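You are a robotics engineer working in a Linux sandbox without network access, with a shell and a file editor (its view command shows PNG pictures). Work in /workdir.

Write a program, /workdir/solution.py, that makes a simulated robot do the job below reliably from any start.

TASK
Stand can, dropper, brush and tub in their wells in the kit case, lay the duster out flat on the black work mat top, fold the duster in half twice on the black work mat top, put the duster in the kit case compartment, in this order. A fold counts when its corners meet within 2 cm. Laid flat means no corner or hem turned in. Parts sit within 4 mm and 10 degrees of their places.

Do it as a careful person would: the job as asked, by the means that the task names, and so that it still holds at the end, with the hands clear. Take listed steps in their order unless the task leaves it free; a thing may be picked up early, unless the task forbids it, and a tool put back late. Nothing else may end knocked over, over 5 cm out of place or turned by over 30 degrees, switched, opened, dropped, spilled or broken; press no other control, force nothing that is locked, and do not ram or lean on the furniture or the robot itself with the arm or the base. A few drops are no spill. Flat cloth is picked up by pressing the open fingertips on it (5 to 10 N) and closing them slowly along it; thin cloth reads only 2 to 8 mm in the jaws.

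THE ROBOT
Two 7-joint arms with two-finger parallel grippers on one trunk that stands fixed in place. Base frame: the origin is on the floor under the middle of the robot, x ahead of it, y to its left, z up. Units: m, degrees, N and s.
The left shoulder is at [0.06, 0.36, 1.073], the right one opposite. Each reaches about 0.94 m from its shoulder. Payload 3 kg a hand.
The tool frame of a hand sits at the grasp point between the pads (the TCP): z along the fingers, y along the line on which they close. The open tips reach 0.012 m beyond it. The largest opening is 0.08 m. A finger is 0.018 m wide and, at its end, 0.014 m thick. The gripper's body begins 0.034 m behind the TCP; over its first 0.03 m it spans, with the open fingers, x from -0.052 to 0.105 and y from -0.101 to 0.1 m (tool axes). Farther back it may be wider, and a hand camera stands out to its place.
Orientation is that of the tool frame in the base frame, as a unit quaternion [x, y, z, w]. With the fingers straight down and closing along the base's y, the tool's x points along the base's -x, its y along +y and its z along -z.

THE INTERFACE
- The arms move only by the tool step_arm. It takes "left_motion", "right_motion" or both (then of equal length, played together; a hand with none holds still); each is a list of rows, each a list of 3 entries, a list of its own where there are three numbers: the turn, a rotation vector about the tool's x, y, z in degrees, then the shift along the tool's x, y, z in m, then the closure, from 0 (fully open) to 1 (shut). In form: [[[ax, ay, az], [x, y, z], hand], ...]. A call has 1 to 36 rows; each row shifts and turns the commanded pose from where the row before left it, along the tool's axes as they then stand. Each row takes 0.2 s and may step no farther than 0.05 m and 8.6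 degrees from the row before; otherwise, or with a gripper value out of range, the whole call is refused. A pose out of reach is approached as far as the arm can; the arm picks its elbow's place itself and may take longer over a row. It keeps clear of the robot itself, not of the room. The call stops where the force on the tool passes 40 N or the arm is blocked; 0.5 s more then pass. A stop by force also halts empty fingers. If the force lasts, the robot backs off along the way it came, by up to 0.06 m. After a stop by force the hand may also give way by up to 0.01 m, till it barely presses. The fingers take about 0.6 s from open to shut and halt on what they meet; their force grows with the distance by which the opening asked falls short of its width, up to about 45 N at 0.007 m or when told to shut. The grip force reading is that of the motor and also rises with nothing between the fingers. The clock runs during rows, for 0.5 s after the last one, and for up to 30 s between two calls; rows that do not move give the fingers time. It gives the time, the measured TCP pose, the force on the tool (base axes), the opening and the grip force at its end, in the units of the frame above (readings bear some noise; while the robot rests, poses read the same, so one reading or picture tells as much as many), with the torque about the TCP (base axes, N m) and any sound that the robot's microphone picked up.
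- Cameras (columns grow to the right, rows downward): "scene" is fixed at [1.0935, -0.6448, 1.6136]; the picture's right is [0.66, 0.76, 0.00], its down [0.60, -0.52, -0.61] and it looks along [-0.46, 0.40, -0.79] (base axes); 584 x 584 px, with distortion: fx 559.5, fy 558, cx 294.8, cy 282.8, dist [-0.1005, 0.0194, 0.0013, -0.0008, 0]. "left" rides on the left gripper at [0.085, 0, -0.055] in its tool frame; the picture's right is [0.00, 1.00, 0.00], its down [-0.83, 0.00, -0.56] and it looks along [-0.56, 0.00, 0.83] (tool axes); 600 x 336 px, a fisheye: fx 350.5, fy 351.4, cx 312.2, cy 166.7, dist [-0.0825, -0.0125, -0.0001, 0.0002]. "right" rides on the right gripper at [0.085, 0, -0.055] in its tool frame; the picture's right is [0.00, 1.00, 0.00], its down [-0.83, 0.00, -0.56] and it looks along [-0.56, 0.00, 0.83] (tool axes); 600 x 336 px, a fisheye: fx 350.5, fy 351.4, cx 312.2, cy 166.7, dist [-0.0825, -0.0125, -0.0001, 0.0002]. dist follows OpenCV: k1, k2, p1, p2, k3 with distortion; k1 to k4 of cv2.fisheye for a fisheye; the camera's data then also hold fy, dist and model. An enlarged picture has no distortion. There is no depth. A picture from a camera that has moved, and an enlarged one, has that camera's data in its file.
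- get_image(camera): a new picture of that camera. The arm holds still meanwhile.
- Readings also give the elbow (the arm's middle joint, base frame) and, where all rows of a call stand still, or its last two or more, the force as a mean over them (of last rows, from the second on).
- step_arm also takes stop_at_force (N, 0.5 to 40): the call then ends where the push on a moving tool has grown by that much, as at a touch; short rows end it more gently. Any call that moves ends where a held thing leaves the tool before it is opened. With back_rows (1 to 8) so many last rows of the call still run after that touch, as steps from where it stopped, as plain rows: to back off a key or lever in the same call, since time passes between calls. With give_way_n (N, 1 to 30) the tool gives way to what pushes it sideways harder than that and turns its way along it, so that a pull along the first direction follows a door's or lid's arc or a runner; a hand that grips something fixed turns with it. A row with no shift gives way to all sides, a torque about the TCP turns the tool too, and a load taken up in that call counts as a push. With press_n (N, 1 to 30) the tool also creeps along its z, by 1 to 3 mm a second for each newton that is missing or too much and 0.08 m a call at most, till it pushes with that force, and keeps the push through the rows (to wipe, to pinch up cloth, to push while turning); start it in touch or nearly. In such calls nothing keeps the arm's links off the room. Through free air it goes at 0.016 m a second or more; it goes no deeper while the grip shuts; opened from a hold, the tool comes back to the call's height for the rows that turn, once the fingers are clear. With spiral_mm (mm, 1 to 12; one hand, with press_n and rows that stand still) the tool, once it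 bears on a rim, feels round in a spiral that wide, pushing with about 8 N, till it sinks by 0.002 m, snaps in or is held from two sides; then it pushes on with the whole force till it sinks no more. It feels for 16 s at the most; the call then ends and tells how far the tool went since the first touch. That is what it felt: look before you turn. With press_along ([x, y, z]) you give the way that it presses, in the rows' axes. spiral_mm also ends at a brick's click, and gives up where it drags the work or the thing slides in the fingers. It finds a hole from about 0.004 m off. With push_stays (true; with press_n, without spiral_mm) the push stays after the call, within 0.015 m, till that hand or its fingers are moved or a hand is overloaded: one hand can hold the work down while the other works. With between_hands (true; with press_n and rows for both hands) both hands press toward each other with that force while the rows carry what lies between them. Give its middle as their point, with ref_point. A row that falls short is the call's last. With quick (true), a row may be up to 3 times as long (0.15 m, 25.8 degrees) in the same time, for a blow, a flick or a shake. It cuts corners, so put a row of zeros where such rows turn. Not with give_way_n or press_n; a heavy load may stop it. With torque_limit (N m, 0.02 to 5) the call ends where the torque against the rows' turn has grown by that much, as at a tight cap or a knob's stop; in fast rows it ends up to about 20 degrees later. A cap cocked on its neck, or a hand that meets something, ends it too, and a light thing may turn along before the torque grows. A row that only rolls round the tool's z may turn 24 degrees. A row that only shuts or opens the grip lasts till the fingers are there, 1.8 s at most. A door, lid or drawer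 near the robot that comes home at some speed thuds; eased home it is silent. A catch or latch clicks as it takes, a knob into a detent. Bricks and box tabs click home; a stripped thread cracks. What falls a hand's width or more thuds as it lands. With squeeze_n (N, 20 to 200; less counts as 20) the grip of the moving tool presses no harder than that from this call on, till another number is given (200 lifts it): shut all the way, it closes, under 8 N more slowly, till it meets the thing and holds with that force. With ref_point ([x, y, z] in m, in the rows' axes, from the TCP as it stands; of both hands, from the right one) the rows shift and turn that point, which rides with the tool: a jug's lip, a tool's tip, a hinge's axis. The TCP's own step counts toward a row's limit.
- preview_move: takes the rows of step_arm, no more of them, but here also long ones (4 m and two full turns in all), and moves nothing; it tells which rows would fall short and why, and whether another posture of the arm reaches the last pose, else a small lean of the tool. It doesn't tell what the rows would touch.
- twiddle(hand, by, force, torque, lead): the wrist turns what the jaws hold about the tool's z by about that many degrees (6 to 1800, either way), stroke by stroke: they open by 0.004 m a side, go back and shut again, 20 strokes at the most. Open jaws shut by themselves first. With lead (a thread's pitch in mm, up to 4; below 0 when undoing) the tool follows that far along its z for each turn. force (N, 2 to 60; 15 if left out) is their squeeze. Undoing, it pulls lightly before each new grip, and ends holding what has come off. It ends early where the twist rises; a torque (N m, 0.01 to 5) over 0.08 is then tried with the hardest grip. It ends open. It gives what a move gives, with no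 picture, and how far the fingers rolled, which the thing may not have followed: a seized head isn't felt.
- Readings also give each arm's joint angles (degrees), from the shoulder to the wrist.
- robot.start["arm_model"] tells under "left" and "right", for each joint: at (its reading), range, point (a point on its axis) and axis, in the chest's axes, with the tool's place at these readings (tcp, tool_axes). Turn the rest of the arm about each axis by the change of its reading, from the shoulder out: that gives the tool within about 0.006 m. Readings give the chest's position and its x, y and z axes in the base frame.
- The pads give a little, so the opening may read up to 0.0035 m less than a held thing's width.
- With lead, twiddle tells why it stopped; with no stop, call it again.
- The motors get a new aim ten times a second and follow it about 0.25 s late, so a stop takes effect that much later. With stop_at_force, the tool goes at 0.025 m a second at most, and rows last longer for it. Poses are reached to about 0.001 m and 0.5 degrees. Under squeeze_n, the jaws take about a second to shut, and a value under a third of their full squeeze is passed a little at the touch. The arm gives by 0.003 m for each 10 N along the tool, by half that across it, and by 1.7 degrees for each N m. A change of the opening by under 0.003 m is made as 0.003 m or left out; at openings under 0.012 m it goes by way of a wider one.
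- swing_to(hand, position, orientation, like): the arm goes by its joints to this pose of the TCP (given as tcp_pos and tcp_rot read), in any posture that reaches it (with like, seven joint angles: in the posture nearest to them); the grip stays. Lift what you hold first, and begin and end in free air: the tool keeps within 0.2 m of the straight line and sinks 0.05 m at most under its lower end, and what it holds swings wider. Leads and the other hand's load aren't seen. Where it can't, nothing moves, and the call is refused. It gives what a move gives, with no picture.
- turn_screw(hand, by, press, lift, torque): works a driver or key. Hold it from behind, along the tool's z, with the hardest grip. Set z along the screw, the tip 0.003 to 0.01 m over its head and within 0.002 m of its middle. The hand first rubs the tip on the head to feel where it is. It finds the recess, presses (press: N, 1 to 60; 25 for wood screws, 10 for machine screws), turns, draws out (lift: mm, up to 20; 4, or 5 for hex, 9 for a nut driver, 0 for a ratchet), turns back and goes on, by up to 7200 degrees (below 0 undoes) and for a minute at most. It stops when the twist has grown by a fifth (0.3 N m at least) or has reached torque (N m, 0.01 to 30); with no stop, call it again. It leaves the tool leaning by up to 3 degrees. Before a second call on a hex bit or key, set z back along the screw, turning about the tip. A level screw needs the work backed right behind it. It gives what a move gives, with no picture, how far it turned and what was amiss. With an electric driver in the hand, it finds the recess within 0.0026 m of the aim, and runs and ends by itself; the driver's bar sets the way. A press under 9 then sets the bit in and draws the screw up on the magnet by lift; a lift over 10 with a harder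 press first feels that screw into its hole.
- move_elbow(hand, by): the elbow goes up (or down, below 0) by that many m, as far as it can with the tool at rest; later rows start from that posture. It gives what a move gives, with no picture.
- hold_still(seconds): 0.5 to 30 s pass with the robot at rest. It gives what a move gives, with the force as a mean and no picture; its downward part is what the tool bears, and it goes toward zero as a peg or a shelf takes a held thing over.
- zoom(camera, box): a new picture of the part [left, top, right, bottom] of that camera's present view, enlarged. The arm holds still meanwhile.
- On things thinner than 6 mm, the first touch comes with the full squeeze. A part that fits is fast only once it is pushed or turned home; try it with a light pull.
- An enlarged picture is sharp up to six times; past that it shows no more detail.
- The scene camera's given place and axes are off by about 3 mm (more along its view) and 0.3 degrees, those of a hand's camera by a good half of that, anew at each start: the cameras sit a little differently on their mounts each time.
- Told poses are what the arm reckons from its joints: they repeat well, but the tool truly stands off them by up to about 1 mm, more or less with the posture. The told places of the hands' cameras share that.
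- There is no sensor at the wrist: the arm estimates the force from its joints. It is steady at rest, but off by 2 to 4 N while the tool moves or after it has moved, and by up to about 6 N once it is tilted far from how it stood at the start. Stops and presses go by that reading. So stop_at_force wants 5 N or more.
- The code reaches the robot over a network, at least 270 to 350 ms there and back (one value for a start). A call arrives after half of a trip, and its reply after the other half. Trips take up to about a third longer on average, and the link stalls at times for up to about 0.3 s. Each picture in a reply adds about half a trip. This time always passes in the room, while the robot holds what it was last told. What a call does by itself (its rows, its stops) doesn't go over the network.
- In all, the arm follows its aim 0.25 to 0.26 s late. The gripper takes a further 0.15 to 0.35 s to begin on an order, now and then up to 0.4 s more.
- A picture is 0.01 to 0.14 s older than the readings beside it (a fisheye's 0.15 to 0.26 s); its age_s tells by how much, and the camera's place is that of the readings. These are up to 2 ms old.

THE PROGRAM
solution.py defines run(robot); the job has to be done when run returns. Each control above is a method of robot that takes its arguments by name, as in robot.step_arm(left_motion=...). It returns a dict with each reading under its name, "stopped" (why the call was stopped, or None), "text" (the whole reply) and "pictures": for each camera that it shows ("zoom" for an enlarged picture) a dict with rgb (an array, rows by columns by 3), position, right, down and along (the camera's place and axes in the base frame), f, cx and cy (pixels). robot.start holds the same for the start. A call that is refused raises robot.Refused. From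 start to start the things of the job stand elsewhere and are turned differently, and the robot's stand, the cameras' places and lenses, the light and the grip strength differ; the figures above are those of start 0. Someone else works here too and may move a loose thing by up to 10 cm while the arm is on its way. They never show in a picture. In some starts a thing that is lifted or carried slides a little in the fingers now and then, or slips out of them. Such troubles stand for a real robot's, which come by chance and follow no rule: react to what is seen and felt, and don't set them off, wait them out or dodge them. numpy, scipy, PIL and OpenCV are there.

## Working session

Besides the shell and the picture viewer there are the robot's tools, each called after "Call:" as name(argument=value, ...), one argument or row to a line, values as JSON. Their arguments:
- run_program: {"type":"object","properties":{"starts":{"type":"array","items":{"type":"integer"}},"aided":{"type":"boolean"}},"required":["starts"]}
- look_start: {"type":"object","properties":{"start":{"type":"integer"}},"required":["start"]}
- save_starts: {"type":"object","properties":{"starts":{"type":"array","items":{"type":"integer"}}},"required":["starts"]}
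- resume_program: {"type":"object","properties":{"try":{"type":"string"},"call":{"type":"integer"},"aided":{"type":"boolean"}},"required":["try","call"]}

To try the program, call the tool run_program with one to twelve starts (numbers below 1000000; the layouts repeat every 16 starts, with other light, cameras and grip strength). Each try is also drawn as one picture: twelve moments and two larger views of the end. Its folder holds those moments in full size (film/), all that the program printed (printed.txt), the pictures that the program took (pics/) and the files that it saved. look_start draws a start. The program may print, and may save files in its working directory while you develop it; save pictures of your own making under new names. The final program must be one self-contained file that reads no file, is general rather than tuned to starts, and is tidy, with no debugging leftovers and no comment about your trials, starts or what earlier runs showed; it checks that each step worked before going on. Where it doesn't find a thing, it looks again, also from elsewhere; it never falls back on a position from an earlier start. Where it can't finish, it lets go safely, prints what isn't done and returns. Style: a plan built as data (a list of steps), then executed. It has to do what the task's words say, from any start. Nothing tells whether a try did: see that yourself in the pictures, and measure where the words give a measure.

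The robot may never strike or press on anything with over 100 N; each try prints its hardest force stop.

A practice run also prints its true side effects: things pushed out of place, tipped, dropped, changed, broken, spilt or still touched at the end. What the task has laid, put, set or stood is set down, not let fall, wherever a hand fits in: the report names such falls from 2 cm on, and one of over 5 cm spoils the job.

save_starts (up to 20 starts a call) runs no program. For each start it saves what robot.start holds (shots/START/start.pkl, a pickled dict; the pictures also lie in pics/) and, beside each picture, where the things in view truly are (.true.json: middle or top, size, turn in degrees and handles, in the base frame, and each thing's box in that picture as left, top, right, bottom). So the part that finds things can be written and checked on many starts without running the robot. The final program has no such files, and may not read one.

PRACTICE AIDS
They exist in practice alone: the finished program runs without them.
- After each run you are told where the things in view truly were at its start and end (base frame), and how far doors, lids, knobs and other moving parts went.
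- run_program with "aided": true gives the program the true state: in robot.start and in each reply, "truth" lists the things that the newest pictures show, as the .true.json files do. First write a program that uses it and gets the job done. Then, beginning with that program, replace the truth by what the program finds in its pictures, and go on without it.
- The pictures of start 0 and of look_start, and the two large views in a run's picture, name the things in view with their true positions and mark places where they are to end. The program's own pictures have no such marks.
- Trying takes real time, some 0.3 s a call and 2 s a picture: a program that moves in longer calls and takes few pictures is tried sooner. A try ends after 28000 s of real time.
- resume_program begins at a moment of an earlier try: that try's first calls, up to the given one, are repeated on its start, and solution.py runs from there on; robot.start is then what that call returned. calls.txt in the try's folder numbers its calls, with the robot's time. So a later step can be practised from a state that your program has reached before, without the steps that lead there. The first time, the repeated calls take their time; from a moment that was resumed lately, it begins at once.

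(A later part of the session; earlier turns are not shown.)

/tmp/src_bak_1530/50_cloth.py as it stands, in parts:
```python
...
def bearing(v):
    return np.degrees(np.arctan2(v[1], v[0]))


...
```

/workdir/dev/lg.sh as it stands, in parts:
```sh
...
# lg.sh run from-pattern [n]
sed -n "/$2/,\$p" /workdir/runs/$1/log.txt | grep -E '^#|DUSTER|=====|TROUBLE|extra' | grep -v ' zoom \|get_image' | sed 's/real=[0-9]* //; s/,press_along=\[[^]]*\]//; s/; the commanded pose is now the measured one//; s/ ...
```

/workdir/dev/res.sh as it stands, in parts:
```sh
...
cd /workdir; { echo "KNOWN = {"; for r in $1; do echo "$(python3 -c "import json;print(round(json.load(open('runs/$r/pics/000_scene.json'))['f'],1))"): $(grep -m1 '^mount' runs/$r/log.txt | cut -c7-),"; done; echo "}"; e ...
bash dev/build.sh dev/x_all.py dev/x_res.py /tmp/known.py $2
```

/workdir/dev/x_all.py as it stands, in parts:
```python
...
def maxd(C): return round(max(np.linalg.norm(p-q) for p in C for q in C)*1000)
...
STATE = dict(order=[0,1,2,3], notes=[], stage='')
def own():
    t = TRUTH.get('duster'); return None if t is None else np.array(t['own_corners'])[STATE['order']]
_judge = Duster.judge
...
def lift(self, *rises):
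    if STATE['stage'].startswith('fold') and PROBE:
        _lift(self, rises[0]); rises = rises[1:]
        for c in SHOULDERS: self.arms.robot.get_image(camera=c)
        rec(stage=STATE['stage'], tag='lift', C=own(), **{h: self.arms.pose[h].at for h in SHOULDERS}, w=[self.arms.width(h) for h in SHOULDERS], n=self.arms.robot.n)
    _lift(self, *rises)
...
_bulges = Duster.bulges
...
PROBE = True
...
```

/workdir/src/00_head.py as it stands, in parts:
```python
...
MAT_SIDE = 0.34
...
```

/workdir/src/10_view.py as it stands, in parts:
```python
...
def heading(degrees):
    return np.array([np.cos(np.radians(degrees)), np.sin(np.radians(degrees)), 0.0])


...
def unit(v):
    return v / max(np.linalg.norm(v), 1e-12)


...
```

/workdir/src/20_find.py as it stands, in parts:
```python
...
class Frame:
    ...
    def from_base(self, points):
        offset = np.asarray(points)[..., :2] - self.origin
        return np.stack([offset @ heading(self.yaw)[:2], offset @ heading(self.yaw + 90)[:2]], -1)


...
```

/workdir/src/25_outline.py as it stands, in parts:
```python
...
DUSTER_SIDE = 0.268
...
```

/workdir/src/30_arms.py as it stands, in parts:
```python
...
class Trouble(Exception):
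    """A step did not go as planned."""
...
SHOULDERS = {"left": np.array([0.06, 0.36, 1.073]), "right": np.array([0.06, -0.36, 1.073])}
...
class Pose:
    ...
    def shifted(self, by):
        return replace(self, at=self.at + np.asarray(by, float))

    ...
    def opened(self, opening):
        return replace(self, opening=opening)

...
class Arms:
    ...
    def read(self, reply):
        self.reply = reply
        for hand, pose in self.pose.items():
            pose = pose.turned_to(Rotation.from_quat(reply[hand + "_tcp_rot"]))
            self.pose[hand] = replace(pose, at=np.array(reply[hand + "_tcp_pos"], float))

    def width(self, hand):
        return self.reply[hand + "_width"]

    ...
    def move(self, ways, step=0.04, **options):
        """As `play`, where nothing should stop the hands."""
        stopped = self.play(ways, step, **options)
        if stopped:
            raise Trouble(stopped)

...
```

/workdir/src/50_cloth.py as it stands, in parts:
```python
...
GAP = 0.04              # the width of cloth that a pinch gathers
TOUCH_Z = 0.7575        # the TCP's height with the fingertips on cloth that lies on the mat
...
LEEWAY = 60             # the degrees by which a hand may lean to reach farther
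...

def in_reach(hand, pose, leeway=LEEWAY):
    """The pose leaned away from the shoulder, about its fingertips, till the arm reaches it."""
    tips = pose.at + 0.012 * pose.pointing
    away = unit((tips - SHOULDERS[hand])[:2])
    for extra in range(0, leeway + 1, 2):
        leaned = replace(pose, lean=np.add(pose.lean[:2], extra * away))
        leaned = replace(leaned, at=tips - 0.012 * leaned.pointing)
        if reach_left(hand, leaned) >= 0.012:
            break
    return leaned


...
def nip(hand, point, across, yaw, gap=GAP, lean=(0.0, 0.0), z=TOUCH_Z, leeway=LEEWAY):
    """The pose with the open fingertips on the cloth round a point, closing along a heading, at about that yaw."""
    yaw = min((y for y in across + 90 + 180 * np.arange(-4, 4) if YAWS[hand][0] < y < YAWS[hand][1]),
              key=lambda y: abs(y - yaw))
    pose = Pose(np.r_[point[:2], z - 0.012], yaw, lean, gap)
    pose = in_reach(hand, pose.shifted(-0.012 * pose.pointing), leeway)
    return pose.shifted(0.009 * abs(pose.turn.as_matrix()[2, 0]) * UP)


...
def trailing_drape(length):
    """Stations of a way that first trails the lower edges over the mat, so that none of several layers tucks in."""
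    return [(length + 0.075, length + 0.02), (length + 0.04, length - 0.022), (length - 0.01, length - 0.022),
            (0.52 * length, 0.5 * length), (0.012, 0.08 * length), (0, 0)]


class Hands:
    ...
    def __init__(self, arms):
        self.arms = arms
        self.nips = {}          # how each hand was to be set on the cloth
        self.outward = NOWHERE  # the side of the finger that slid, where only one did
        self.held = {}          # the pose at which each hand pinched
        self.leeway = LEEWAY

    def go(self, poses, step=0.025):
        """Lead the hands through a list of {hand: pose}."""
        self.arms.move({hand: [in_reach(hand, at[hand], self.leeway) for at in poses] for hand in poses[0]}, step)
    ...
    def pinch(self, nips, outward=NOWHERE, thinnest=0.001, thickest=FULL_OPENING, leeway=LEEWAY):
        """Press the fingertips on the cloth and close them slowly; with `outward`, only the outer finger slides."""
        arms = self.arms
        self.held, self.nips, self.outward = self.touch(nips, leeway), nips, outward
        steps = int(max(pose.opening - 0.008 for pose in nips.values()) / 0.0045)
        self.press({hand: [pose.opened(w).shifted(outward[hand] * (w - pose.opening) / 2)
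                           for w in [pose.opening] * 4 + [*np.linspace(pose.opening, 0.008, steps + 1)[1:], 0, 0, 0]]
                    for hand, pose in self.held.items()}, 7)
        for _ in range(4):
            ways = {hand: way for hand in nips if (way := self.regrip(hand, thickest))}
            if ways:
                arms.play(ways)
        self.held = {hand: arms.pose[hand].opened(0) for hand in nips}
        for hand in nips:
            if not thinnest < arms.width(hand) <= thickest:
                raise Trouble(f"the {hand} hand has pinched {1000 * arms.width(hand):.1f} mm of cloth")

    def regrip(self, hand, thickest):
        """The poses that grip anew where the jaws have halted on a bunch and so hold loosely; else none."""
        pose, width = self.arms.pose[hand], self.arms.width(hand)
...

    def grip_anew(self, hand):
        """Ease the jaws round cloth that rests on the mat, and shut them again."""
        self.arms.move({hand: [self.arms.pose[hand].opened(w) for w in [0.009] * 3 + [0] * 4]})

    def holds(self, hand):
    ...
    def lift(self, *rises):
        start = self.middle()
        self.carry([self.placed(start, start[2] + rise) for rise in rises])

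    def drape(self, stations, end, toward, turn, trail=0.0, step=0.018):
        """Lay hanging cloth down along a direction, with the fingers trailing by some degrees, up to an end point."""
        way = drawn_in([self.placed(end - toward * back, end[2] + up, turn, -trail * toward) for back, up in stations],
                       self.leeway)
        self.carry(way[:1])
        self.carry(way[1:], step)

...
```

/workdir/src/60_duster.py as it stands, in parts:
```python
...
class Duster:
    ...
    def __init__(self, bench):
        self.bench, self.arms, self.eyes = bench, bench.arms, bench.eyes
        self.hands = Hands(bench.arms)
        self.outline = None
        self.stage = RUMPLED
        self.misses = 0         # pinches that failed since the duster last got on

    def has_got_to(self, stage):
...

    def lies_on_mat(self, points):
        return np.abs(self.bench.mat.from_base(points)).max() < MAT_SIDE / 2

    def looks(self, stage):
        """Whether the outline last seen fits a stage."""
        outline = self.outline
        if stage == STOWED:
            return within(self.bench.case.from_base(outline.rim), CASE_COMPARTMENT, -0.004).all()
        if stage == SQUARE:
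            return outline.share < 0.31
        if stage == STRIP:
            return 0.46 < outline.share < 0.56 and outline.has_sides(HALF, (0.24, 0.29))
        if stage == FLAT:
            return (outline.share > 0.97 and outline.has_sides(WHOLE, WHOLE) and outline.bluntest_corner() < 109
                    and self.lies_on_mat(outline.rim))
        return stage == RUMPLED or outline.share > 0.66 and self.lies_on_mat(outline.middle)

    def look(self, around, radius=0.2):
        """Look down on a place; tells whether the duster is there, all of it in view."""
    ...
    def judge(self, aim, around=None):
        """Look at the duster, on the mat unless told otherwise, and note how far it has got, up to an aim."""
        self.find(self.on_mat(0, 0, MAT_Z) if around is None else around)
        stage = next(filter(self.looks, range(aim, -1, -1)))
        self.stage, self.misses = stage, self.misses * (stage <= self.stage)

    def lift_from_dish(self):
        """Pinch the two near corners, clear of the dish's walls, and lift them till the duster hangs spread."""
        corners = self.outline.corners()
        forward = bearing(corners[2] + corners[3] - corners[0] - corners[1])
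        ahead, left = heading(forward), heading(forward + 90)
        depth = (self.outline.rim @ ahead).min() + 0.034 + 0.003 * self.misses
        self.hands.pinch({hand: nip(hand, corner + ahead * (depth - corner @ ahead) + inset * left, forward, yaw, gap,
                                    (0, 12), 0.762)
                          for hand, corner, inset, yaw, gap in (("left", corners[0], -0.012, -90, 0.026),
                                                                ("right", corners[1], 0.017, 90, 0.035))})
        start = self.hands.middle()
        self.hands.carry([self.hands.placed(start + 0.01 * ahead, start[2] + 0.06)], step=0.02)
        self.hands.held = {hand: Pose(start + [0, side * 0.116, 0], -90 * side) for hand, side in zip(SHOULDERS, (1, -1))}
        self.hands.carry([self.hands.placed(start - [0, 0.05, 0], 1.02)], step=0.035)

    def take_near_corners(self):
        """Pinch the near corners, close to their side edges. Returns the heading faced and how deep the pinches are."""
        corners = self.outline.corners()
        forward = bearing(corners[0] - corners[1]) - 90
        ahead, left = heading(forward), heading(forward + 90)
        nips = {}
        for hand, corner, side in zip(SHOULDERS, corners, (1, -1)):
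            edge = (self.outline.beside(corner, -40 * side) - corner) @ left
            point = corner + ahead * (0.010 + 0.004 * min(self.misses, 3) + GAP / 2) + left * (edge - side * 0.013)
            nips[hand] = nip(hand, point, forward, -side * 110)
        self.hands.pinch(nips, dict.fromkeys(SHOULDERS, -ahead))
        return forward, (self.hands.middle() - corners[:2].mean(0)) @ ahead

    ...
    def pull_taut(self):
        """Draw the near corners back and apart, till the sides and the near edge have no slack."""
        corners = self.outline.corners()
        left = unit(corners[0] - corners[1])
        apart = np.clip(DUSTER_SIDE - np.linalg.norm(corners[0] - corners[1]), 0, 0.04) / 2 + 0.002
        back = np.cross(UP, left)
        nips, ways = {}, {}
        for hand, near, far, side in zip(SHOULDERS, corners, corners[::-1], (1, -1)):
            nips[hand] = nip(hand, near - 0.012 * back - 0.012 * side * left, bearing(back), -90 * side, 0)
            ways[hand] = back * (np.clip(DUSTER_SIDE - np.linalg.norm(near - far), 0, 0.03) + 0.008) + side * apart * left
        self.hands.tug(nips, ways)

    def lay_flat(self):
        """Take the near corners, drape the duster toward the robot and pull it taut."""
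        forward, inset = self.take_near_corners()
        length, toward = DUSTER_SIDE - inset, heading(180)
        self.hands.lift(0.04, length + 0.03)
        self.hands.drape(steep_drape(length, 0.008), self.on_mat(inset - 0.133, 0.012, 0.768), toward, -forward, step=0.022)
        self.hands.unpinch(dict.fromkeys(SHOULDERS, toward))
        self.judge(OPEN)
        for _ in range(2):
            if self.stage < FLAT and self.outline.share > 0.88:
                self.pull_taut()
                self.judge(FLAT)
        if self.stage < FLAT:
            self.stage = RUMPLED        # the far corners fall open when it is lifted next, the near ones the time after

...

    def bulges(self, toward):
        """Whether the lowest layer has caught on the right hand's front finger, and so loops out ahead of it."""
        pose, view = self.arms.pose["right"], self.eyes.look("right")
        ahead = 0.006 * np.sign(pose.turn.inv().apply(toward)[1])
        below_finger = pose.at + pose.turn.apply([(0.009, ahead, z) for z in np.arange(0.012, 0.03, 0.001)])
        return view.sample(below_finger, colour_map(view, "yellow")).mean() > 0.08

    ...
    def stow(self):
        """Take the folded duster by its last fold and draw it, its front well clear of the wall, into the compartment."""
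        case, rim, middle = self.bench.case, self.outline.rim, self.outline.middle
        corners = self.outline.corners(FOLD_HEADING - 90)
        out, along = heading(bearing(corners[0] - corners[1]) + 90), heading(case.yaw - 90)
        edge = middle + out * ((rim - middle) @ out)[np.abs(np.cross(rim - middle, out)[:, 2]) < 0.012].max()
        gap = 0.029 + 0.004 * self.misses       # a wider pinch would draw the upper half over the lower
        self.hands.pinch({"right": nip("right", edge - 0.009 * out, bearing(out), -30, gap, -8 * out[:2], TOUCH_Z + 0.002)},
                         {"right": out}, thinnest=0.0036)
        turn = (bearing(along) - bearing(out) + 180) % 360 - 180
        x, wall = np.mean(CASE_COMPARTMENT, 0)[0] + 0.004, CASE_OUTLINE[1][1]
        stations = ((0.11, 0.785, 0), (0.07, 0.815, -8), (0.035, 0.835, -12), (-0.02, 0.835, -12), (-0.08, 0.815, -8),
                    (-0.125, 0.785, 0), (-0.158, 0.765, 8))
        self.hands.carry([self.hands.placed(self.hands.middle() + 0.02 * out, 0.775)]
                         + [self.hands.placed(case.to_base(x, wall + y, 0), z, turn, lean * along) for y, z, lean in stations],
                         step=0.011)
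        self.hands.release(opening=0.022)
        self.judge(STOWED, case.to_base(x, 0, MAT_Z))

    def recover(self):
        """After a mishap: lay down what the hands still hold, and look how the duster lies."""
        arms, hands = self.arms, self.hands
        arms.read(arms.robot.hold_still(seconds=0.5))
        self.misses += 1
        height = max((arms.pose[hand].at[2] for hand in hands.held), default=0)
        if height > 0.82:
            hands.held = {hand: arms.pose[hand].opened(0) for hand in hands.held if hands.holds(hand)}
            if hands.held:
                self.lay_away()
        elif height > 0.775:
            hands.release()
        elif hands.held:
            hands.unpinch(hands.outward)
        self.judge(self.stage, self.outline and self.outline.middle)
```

```bash
cd /workdir; cat dev/devtools.py; for r in runs/041_start* runs/038_start*; do echo $r $(tail -1 $r/printed.txt | cut -c1-260); done
```

```text
# ======== dev only
import time, traceback, pickle
_LOG = open('log.txt', 'w')
np.set_printoptions(precision=4, suppress=True, linewidth=200)
def log(*a):
    print(*[round(x, 4) if isinstance(x, float) else x for x in a], file=_LOG, flush=True)
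TRUTH = {}
_NAMES = {'can': 'spray can', 'dropper': 'oil dropper', 'brush': 'dusting brush', 'tub': 'swab tub'}
class Spy:
    def __init__(s, robot):
        s._r = robot; s.start = dict(robot.start); s.Refused = robot.Refused; s.n = 0; s.t0 = time.time()
        if not s.start.get('pictures') or len(s.start['pictures']) < 3:
            s.start['pictures'] = {}
            for c in ('scene', 'left', 'right'):
                r = robot.get_image(camera=c); s._t(r); s.start['pictures'][c] = r['pictures'][c]
        s._t(robot.start)
    def _t(s, r):
        for t in r.get('truth', []) or []: TRUTH[t['name']] = t
    def __getattr__(s, name):
        f = getattr(s._r, name)
        def g(**kw):
            r = f(**kw); s.n += 1; s._t(r)
            o = ','.join(f"{k[0]}{len(v)}" if k.endswith('motion') else f'{k}={v}' for k, v in kw.items())
            if name == 'step_arm':
                log(f"#{s.n} t={r['clock']} real={time.time()-s.t0:.0f}", o, 'STOP ' + str(r['stopped']).replace('the force on the tool changed by as much as was asked; the commanded pose now lies on the row\'s line, as far along as the tool got', 'touch').replace('stopped in ', '') if r['stopped'] else '', r.get('sound', ''),
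                    *[f"| {h[0]} {r[h+'_tcp_pos']} F{r[h+'_wrist_force']} w{r[h+'_width']} g{r[h+'_gripper_force']} J{[round(j) for j in r[h+'_joint angles']]}".replace(', ', ',') for h in ('left', 'right') if h + '_motion' in kw])
                extra = {k: v for k, v in r.items() if k not in s._r.start and k not in ('truth', 'pictures', 'arm_model') and 'joints allow' not in k and 'stopped in' not in k and 'mean force' not in k}
                if extra: log('    extra', extra)
            else:
                log(f"#{s.n}", name, o, *[v for k, v in r.items() if 'fall short' in k])
            return r
        return g
def _wrap(name, show):
    f = globals()[name]
    def g(*a, **k):
        r = f(*a, **k)
        try: log('   ', name, *show(r, *a, **k))
        except Exception as e: log('   ', name, 'logfail', e)
        return r
    globals()[name] = g
def _vs(part, foot, axis):
    t = TRUTH.get(_NAMES[part.name])
    return '' if t is None else f"err {((foot + axis * part.height / 2 - t['centre']) * 1e3).round(1)} tilt {t.get('tilt')}"
_wrap('fit_part', lambda r, v, p, *a, **k: (p.name, r[0], np.degrees(r[1][:2]).round(1), round(r[2], 2), _vs(p, r[0], r[1])))
_wrap('find_part', lambda r, v, p, *a, **k: (p.name, *(r or ())))
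_wrap('fills_well', lambda r, v, p, *a, **k: (p.name, r))
_wrap('sits_at', lambda r, v, p, *a, **k: (p.name, r))
_wrap('follow_case', lambda r, *a, **k: (r,))
_wrap('fit_wells', lambda r, *a, **k: (r[0].origin, round(r[0].yaw, 2), round(r[2], 2)))
_wrap('find_case', lambda r, *a, **k: (r,))
_wrap('find_mat', lambda r, *a, **k: (r,))
_fw = fit_wells
def fit_wells(*a, **k):
    r = _fw(*a, **k)
    if len(a[0]) > 1: log('mount', list(map(float, r[1].round(6))))
    return r
runs/041_start1
runs/041_start10
runs/041_start11 f1 [6,2][3,1] w3.8/4.1 f2 13 [[-3,6],[-4,0],[1,-7],[6,1]] w4.3 end 13
runs/041_start12 f1 [5,4][6,5] w3.6/3.9 f2 38 [[-4,14],[-4,-3],[5,-23],[3,11]] w3.3 f2 30 [[-5,15],[-8,5],[0,-14],[12,-6]] w3.9 end 36 f2 36 [[-6,2],[-9,0],[-6,1],[21,-3]] w8.4 f2 25 [[-7,4],[-9,0],[2,-6],[15,2]] w7.5 f2 38 [[-5,7],[-6,0],[5,-7],[6,0]]
runs/041_start13
runs/041_start14 f1 [6,4][3,2] w58.3/59.2 f1 [6,4][3,2] w58.9/58.1
runs/041_start15 f1 [7,1][2,1] w3.6/4.0 f2 13 [[-2,5],[-5,1],[1,-7],[6,1]] w3.9 end 12
runs/041_start17
runs/041_start5 f1 [6,2][5,2] w3.6/5.4 f2 13 [[0,2],[-7,1],[1,-6],[5,3]] w10.9 end 20
runs/041_start6 f1 [7,4][1,3] w3.6/4.5 f2 13 [[1,2],[-6,2],[-2,-6],[7,2]] w4.5 end 28 f2 28 [[0,6],[-5,-2],[-6,-11],[11,8]]
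runs/041_start7 f1 [2,3][5,4] w3.8/4.0 f2 25 [[-2,7],[-5,4],[6,-17],[1,6]] w2.2 f2 25 [[-3,10],[-6,8],[6,-14],[3,-4]] w2.0 f2 25 [[-3,11],[-6,9],[5,-13],[5,-7]] w2.2 f2 25 [[-3,11],[-6,9],[4,-13],[4,-7]] w2.0 f2 24 [[-2,11],[-6,10],[4,-12],[3,-8]]
runs/041_start9 f1 [9,0][2,0] w3.8/9.7 f1 [14,-6][4,1] w4.0/4.1 f2 16 [[-4,6],[-7,1],[2,-7],[9,0]] w6.1 f2 17 [[-7,3],[-7,-2],[6,-4],[9,3]] w8.3 end 16 f2 16 [[-4,4],[-7,-3],[3,-5],[8,4]]
runs/038_start0 f1 [6,1][2,0] w3.2/4.2 f2 14 [[-1,6],[-7,2],[2,-7],[6,0]] w9.1 end 14
runs/038_start1 f1 [5,5][5,6] w58.9/58.6 f1 [5,5][5,6] w61.0/60.5 f1 [5,5][5,6] w59.9/59.5 f1 [5,5][5,6] w57.5/59.0 f1 [5,5][5,6]
runs/038_start2 f1 [6,1][2,2] w3.8/4.8 f2 11 [[0,2],[-6,2],[2,-6],[4,2]] w10.9 end 22
runs/038_start3 f1 [4,3][2,2] w3.5/4.8 f2 13 [[1,1],[-5,2],[-2,-6],[5,4]] w10.6 end 20
```

```bash
cd /workdir; grep -E '=====|JUDGE|TROUBLE' runs/041_start10/log.txt | sed -n '/open the duster/,$p' | sed "s/{'name.*'top_z'/z/; s/'own_corners'/C/; s/0\.\([0-9]\)/.\1/g; s/, /,/g" | cut -c1-200 | head -60; for r in runs/041_start* runs/038_start*; do echo $r $(grep -c '===== lay the duster flat' $r/log.txt) $(grep -c '===== open the' $r/log.txt) $(grep 'JUDGE [12]' $r/log.txt | awk '{print $3"/"$4"/"$5}' | head -8); done
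```

```text
===== open the duster out on the mat call 88
   JUDGE 1 1 .8 96 z: .757,C: [[.787,.006,.747],[.794,-.261,.745],[.619,-.239,.743],[.655,.025,.743]],'lies_open': .8}
===== lay the duster flat call 102
   JUDGE 1 1 .939 99 z: .759,C: [[.841,.042,.742],[.87,-.224,.743],[.602,-.249,.743],[.584,.002,.743]],'lies_open': .96}
   JUDGE 2 1 .943 102 z: .755,C: [[.823,.048,.741],[.862,-.216,.743],[.595,-.25,.743],[.569,-.001,.743]],'lies_open': .98}
   JUDGE 2 1 .938 99 z: .757,C: [[.812,.037,.741],[.854,-.213,.743],[.588,-.257,.743],[.551,-.01,.742]],'lies_open': .97}
===== recover lay the duster flat call 126
   JUDGE 0 0 .937 103 z: .757,C: [[.812,.037,.741],[.854,-.213,.743],[.588,-.257,.743],[.551,-.01,.742]],'lies_open': .97}
===== open the duster out on the mat call 129
   JUDGE 1 1 .843 94 z: .757,C: [[.624,.021,.744],[.622,-.246,.743],[.812,-.247,.745],[.806,.009,.757]],'lies_open': .83}
===== lay the duster flat call 140
   JUDGE 1 1 .952 120 z: .757,C: [[.617,.021,.743],[.594,-.248,.743],[.858,-.254,.743],[.855,.007,.743]],'lies_open': .95}
   JUDGE 2 1 .99 120 z: .757,C: [[.576,.021,.743],[.578,-.248,.743],[.847,-.247,.743],[.843,.011,.743]],'lies_open': .99}
   JUDGE 2 1 .993 118 z: .757,C: [[.566,.022,.743],[.57,-.248,.743],[.839,-.245,.743],[.833,.014,.743]],'lies_open': 1.0}
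===== recover lay the duster flat call 163
   JUDGE 0 0 .994 121 z: .757,C: [[.566,.022,.743],[.57,-.248,.743],[.839,-.245,.743],[.833,.014,.743]],'lies_open': 1.0}
===== open the duster out on the mat call 166
   JUDGE 1 1 .848 99 z: .759,C: [[.804,.012,.749],[.805,-.253,.748],[.619,-.25,.743],[.627,.011,.751]],'lies_open': .86}
===== lay the duster flat call 178
   JUDGE 1 1 .926 104 z: .758,C: [[.845,.04,.741],[.874,-.223,.744],[.612,-.248,.743],[.607,.013,.743]],'lies_open': .95}
   JUDGE 2 1 .932 99 z: .757,C: [[.814,.048,.744],[.859,-.211,.744],[.594,-.25,.743],[.581,.013,.743]],'lies_open': .96}
   JUDGE 2 1 .927 99 z: .781,C: [[.788,.03,.781],[.845,-.194,.744],[.584,-.255,.743],[.554,.007,.741]],'lies_open': .95}
===== recover lay the duster flat call 202
   JUDGE 0 0 .925 99 z: .781,C: [[.788,.03,.781],[.845,-.194,.744],[.584,-.255,.743],[.554,.007,.741]],'lies_open': .95}
===== open the duster out on the mat call 205
   JUDGE 1 1 .813 98 z: .755,C: [[.639,.027,.744],[.626,-.238,.745],[.813,-.251,.745],[.805,.009,.745]],'lies_open': .83}
===== lay the duster flat call 217
   JUDGE 1 1 .91 101 z: .759,C: [[.62,.018,.743],[.606,-.25,.743],[.862,-.255,.743],[.841,.009,.755]],'lies_open': .9}
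   JUDGE 2 1 .958 100 z: .757,C: [[.574,.015,.743],[.583,-.251,.743],[.852,-.241,.743],[.816,.021,.755]],'lies_open': .96}
   JUDGE 2 1 .974 97 z: .757,C: [[.551,.014,.743],[.573,-.252,.743],[.84,-.236,.743],[.806,.024,.755]],'lies_open': .99}
===== recover lay the duster flat call 240
   JUDGE 0 0 .975 101 z: .757,C: [[.551,.014,.743],[.573,-.252,.743],[.84,-.236,.743],[.806,.024,.755]],'lies_open': .99}
===== open the duster out on the mat call 243
   JUDGE 1 1 .8 129 z: .758,C: [[.788,.009,.744],[.793,-.254,.747],[.61,-.252,.743],[.644,.008,.743]],'lies_open': .82}
===== lay the duster flat call 254
   JUDGE 1 1 .789 112 z: .767,C: [[.848,.031,.747],[.857,-.237,.743],[.62,-.25,.743],[.661,.009,.748]],'lies_open': .83}
===== recover lay the duster flat call 267
   JUDGE 0 0 .788 109 z: .767,C: [[.848,.031,.747],[.857,-.237,.743],[.62,-.25,.743],[.661,.009,.748]],'lies_open': .83}
===== open the duster out on the mat call 270
TROUBLE the left hand has pinched .0 mm of cloth
===== recover open the duster out on the mat call 275
   JUDGE 0 0 .803 100 z: .766,C: [[.847,.036,.747],[.857,-.232,.743],[.616,-.244,.743],[.652,.013,.744]],'lies_open': .84}
===== open the duster out on the mat call 281
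TROUBLE the left hand has pinched .0 mm of cloth
===== recover open the duster out on the mat call 287
   JUDGE 0 0 .815 95 z: .765,C: [[.842,.04,.747],[.859,-.226,.743],[.612,-.24,.743],[.649,.017,.744]],'lies_open': .84}
===== open the duster out on the mat call 293
TROUBLE the left hand has pinched .0 mm of cloth
===== recover open the duster out on the mat call 300
   JUDGE 0 0 .817 96 z: .764,C: [[.838,.044,.745],[.86,-.221,.743],[.609,-.238,.743],[.645,.019,.743]],'lies_open': .85}
runs/041_start1 2 2 1/0.79/96 1/0.988/99 1/0.992/94 1/0.992/98 1/0.824/96 1/0.982/94 2/0.99/96 2/0.974/94
runs/041_start10 5 8 1/0.8/96 1/0.939/99 1/0.943/102 1/0.938/99 1/0.843/94 1/0.952/120 1/0.99/120 1/0.993/118
runs/041_start11 1 1 1/0.812/94 1/0.982/95 2/0.985/95
runs/041_start12 1 1 1/0.779/93 1/0.986/96 2/0.993/93
runs/041_start13 0 0
runs/041_start14 1 1 1/0.789/103 1/1.003/97 2/1.009/96
runs/041_start15 1 1 1/0.807/94 1/0.995/96 2/0.999/94
runs/041_start17 0 0
runs/041_start5 1 1 1/0.793/93 1/0.953/94 2/0.986/94
runs/041_start6 1 1 1/0.771/109 1/0.946/94 2/0.985/96
runs/041_start7 1 1 1/0.799/93 1/0.964/95 2/0.993/95
runs/041_start9 1 1 1/0.801/92 1/0.978/96 2/0.985/97
runs/038_start0 1 1 1/0.799/95 1/0.979/96 2/0.982/96
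runs/038_start1 1 1 1/0.794/99 1/0.966/96 2/0.993/94
runs/038_start2 1 1 1/0.782/94 1/0.974/96 2/0.994/97
runs/038_start3 1 1 1/0.791/93 1/0.953/94 2/0.991/94
```

```bash
cd /workdir; cp -r src /tmp/src_before_ctx; python3 - <<'EOF'
import re
p='src/50_cloth.py'; s=open(p).read()
s=s.replace('''def in_reach(hand, pose, leeway=LEEWAY):
    """The pose leaned away from the shoulder, about its fingertips, till the arm reaches it."""
    tips = pose.at + 0.012 * pose.pointing
    away = unit((tips - SHOULDERS[hand])[:2])
''','''def in_reach(hand, pose, leeway=LEEWAY, level=np.zeros(3)):
    """The pose leaned away from the shoulder, about its fingertips, till the arm reaches it; `level` stays level."""
    tips = pose.at + 0.012 * pose.pointing
    away = tips - SHOULDERS[hand]
    away = unit((away - away @ level * level)[:2])
''')
s=s.replace('''    pose = in_reach(hand, pose.shifted(-0.012 * pose.pointing), leeway)
''','''    pose = in_reach(hand, pose.shifted(-0.012 * pose.pointing), leeway, heading(across) * (gap > 0))
''')
s=s.replace('''        self.leeway = LEEWAY

    def go(''','''        self.leeway = LEEWAY
        self.misses = 0         # pinches that have failed in a row

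    def go(''')
s=s.replace('''            if not thinnest < arms.width(hand) <= thickest:
                raise Trouble(f"the {hand} hand has pinched {1000 * arms.width(hand):.1f} mm of cloth")
''','''            if not thinnest < arms.width(hand) <= thickest:
                self.misses += 1
                raise Trouble(f"the {hand} hand has pinched {1000 * arms.width(hand):.1f} mm of cloth")
        self.misses = 0
''')
s=s.replace('''    def grip_anew(self, hand):
        """Ease the jaws round cloth that rests on the mat, and shut them again."""
        self.arms.move({hand: [self.arms.pose[hand].opened(w) for w in [0.009] * 3 + [0] * 4]})
''','''    def grip_anew(self, hands):
        """Ease the jaws round cloth that rests on the mat, so that no layer stays caught on a fingertip."""
        self.arms.move({hand: [self.arms.pose[hand].opened(w) for w in [0.009] * 3 + [0] * 4] for hand in hands})
''')
open(p,'w').write(s)
p='src/60_duster.py'; s=open(p).read()
s=s.replace('''        self.misses = 0         # pinches that failed since the duster last got on
''','')
s=s.replace('''        stage = next(filter(self.looks, range(aim, -1, -1)))
        self.stage, self.misses = stage, self.misses * (stage <= self.stage)
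''','''        self.stage = next(filter(self.looks, range(aim, -1, -1)))
''')
s=s.replace("0.034 + 0.003 * self.misses","0.034 + 0.003 * self.hands.misses")
s=s.replace("0.004 * min(self.misses, 3) + GAP","0.004 * (self.hands.misses % 3) + GAP")
s=s.replace("        self.misses += 1\n","")
s=s.replace('''    def lies_on_mat(self, points):
        return np.abs(self.bench.mat.from_base(points)).max() < MAT_SIDE / 2
''','''    def margin(self, points):
        """How far inside the mat's edge the outermost of the points lies."""
        return MAT_SIDE / 2 - np.abs(self.bench.mat.from_base(points)).max()
''')
s=s.replace("and self.lies_on_mat(outline.rim))","and self.margin(outline.rim) > -0.006)")
s=s.replace("self.lies_on_mat(outline.middle)","self.margin(outline.middle) > 0")
s=s.replace('''            ways[hand] = back * (np.clip(DUSTER_SIDE - np.linalg.norm(near - far), 0, 0.03) + 0.008) + side * apart * left
''','''            slack = np.clip(DUSTER_SIDE - np.linalg.norm(near - far), 0, 0.04)
            ways[hand] = back * (slack + np.clip(self.margin(near + slack * back) - 0.005, 0, 0.008)) + side * apart * left
''')
s=s.replace('''    def bulges(self, toward):
        """Whether the lowest layer has caught on the right hand's front finger, and so loops out ahead of it."""
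        pose, view = self.arms.pose["right"], self.eyes.look("right")
''','''    def bulges(self, hand, toward):
        """Whether the lowest layer has caught on a hand's front finger, and so loops out ahead of it."""
        pose, view = self.arms.pose[hand], self.eyes.look(hand)
''')
s=s.replace('''        self.hands.lift(0.04, length + 0.03)
        drape(trailing_drape(length))
        for _ in range(2):
            if not self.bulges(toward):
                break
            self.hands.grip_anew("right")
''','''        self.hands.lift(0.008)
        self.hands.grip_anew(SHOULDERS)
        self.hands.lift(0.04, length + 0.03)
        drape(trailing_drape(length))
        for _ in range(2):
            caught = [hand for hand in SHOULDERS if self.bulges(hand, toward)]
            if not caught:
                break
            self.hands.grip_anew(caught)
''')
s=s.replace('''        gap = 0.029 + 0.004 * self.misses       # a wider pinch would draw the upper half over the lower
        self.hands.pinch({"right": nip("right", edge - 0.009 * out, bearing(out), -30, gap, -8 * out[:2], TOUCH_Z + 0.002)},
                         {"right": out}, thinnest=0.0036)
''','''        gap = 0.025 + 0.003 * self.hands.misses     # a wider pinch would draw the upper half over the lower
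        self.hands.pinch({"right": nip("right", edge - 0.0065 * out, bearing(out), -30, gap, -8 * out[:2], TOUCH_Z + 0.002)},
                         {"right": out}, thinnest=0.0036 if self.hands.misses < 3 else 0.001)
''')
open(p,'w').write(s)
p='dev/x_all.py'; s=open(p).read()
s=s.replace('''def bulges(self, toward):
    r = _bulges(self, toward); C = own()
    if r: STATE['notes'].append(f"bulge {maxd(C) if C is not None else ''}")''','''def bulges(self, hand, toward):
    r = _bulges(self, hand, toward); C = own()
    if r: STATE['notes'].append(f"bulge {hand} {maxd(C) if C is not None else ''}")''')
s=s.replace("if STATE['stage'].startswith('fold') and PROBE:","if STATE['stage'].startswith('fold') and PROBE and len(rises) > 1:")
open(p,'w').write(s)
EOF
grep -n misses src/*.py; cat runs/041_start13/printed.txt | cut -c1-200; echo; cat runs/041_start17/printed.txt | cut -c1-200
```

```text
src/50_cloth.py:65:        self.misses = 0         # pinches that have failed in a row
src/50_cloth.py:115:                self.misses += 1
src/50_cloth.py:117:        self.misses = 0
src/60_duster.py:81:        depth = (self.outline.rim @ ahead).min() + 0.034 + 0.003 * self.hands.misses
src/60_duster.py:99:            point = corner + ahead * (0.010 + 0.004 * (self.hands.misses % 3) + GAP / 2) + left * (edge - side * 0.013)
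src/60_duster.py:211:        gap = 0.025 + 0.003 * self.hands.misses     # a wider pinch would draw the upper half over the lower
src/60_duster.py:213:                         {"right": out}, thinnest=0.0036 if self.hands.misses < 3 else 0.001)
stand the dropper in its well: stopped in row 5 (right hand): the held thing left the tool
stand the dropper in its well: there is no room to roll the dropper
stand the dropper in its well: there is no room to roll the dropper
stand the dropper in its well: there is no room to roll the dropper
stand the dropper in its well: there is no room to roll the dropper
stand the dropper in its well: there is no room to roll the dropper
stand the dropper in its well: there is no room to roll the dropper
stand the dropper in its well: there is no room to roll the dropper
not done: stand the dropper in its well; stand the brush in its well; stand the tub in its well; open the duster out on the mat; lay the duster flat; fold the duster once; fold the duster again; put t


stand the brush in its well: stopped in row 6 (right hand): the held thing left the tool
stand the brush in its well: stopped in row 14 (right hand): the held thing left the tool
stand the brush in its well: ommanded pose now lies on the row's line, as far along as the tool got
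stand the brush in its well: stopped in row 14 (right hand): the held thing left the tool
stand the brush in its well: ommanded pose now lies on the row's line, as far along as the tool got
stand the brush in its well: ommanded pose now lies on the row's line, as far along as the tool got
stand the brush in its well: ommanded pose now lies on the row's line, as far along as the tool got
stand the brush in its well: ommanded pose now lies on the row's line, as far along as the tool got
not done: stand the brush in its well; stand the tub in its well; open the duster out on the mat; lay the duster flat; fold the duster once; fold the duster again; put the duster in the compartment
```

```bash
cd /workdir; sed -n '/===== stand the dropper/,$p' runs/041_start13/log.txt | grep -v 'fills_well\|sits_at' | sed 's/real=[0-9]* //; s/ J\[[^]]*\]//; s/0\.\([0-9]\)/.\1/g; s/, /,/g; s/  */ /g' | cut -c1-170 | head -70
```

```text
===== stand the dropper in its well call 31
#32 preview_move r8
#33 t=56.1 r11 | r [.593,-.4144,.8784] F[-.7,-.2,.2] w.0385 g.0
#34 get_image camera=right
 find_part dropper [ .6137 -.3785 .74 ] [0. 0. 1.]
 find_part brush [ .676 -.3526 .74 ] [0. 0. 1.]
 find_part tub [ .7668 -.3486 .74 ] [0. 0. 1.]
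#35 zoom camera=right,box=[220,20,406,206]
 fit_part dropper [ .6144 -.3774 .7398] [-.2 -.1] .95 err [ .3 .5 -.2] tilt 0
 fit_part dropper [ .6146 -.3772 .7397] [-.4 -.2] .96 err [ .3 .6 -.3] tilt 0
#36 t=58.5 r2 | r [.5989,-.4037,.8547] F[-1.9,-1.0,.7] w.0385 g.0
#37 t=62.3 r15,stop_at_force=7 | r [.6139,-.3779,.7894] F[-1.3,.3,1.5] w.0385 g.1
#38 t=63.8 r1 | r [.6141,-.3765,.7896] F[-1.3,.6,1.3] w.0198 g22.5
#39 zoom camera=right,box=[167,43,459,336]
 fit_part dropper [ .6137 -.378 .74 ] [-.6 -0. ] .83 err [.3 0. 0. ] tilt 0
 fit_part dropper [ .6124 -.3798 .7365] [1. 1.8] .6 err [-0. -.7 -3.5] tilt 0
 fit_part dropper [ .6141 -.3737 .7288] [ 1.4 -4.4] .67 err [ 2. 1.5 -11.3] tilt 0
 fit_part dropper [ .6126 -.3799 .7447] [.4 2. ] .72 err [-.1 -.6 4.7] tilt 0
#40 t=66.3 r13 STOP row 5 (right hand): the held thing left the tool; the commanded pose is now the measured one | r [.6491,-.4127,.8538] F[-1.3,1.1,.2] w.0 g16.0
TROUBLE stopped in row 5 (right hand): the held thing left the tool; the commanded pose is now the measured one
===== recover stand the dropper in its well call 40
#41 hold_still seconds=1.0
#42 t=69.5 r1 | r [.6493,-.4119,.8542] F[-1.1,1.4,-.1] w.0101 g.0
#43 t=71.1 r4 | r [.6391,-.4308,.8983] F[-1.0,.3,-2.4] w.0101 g.0
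#44 t=74.3 r11 | r [.5854,-.5176,1.1172] F[.8,2.7,.2] w.0799 g.2
#45 zoom camera=right,box=[157,0,469,311]
 follow_case Frame(origin=array([ .796 ,-.5178]),yaw=.12580495146860576)
#46 t=77.0 r5 | r [.7076,-.517,.967] F[-3.2,1.0,1.5] w.0799 g.1
#47 zoom camera=right,box=[156,0,466,310]
 fit_wells [ .7995 -.5172] .07 1.0
 fit_part can [ .7996 -.4464 .743 ] [-.3 .6] .92 err [ .3 .1 -1. ] tilt 0
===== stand the dropper in its well call 47
#48 t=81.2 r13 | r [.7505,-.1825,1.0552] F[-.5,.0,.7] w.0799 g.1
#49 zoom camera=right,box=[69,0,376,307]
 find_part dropper
 find_part dropper
 find_part brush [ .6729 -.3574 .74 ] [0. 0. 1.]
 find_part tub [ .7644 -.3511 .74 ] [0. 0. 1.]
#50 zoom camera=right,box=[248,0,556,307]
 find_part dropper
 find_part dropper
#51 t=88.9 r25 | r [.7509,-.5322,1.0552] F[-.4,1.3,1.3] w.0799 g.0
#52 zoom camera=right,box=[69,0,377,308]
 find_part dropper
 find_part dropper
#53 zoom camera=right,box=[248,0,555,306]
 find_part dropper
 find_part dropper [ .6161 -.3873 .7502] [.9903 .1392 0. ]
 fit_part dropper [ .616 -.3876 .7494] [56.8 7.5] .92 err [ 1.7 .3 -1. ] tilt 90
 fit_part dropper [ .616 -.3875 .7493] [56.8 7.5] .92 err [ 1.7 .4 -1.1] tilt 90
#54 t=92.3 r4 | r [.6341,-.4345,.9594] F[-1.2,-.3,.2] w.0799 g.2
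#55 zoom camera=right,box=[197,10,431,245]
 find_part dropper
 find_part dropper [ .615 -.3862 .7502] [.9903 .1392 0. ]
 fit_part dropper [ .6149 -.3884 .7524] [56.5 8.9] .91 err [ .4 .4 -.2] tilt 90
 fit_part dropper [ .6149 -.3884 .7524] [56.5 9. ] .91 err [ .4 .4 -.2] tilt 90
TROUBLE there is no room to roll the dropper
===== recover stand the dropper in its well call 55
#56 hold_still seconds=1.0
#57 t=97.3 r1 | r [.6342,-.4345,.9594] F[-1.5,-1.0,.4] w.0799 g.0
#58 t=98.9 r4 | r [.6339,-.4344,1.0042] F[-1.5,-.4,-.8] w.0799 g.1
#59 t=101.7 r10 | r [.5849,-.5173,1.1172] F[-2.4,.8,-.1] w.0799 g.0
#60 zoom camera=right,box=[159,0,470,311]
 follow_case Frame(origin=array([ .796 ,-.5179]),yaw=.07128981351530002)
#61 t=104.6 r5 | r [.7078,-.517,.9648] F[-1.6,.1,-.7] w.0799 g.1
#62 zoom camera=right,box=[154,0,466,312]
 fit_wells [ .8002 -.5171] .03 1.0
 fit_part can [ .8005 -.4463 .7432] [-.4 .6] .93 err [ 1.1 .2 -.8] tilt 0
===== stand the dropper in its well call 62
#63 t=108.9 r13 | r [.7488,-.1812,1.0557] F[.7,-.1,.8] w.0799 g.0
```

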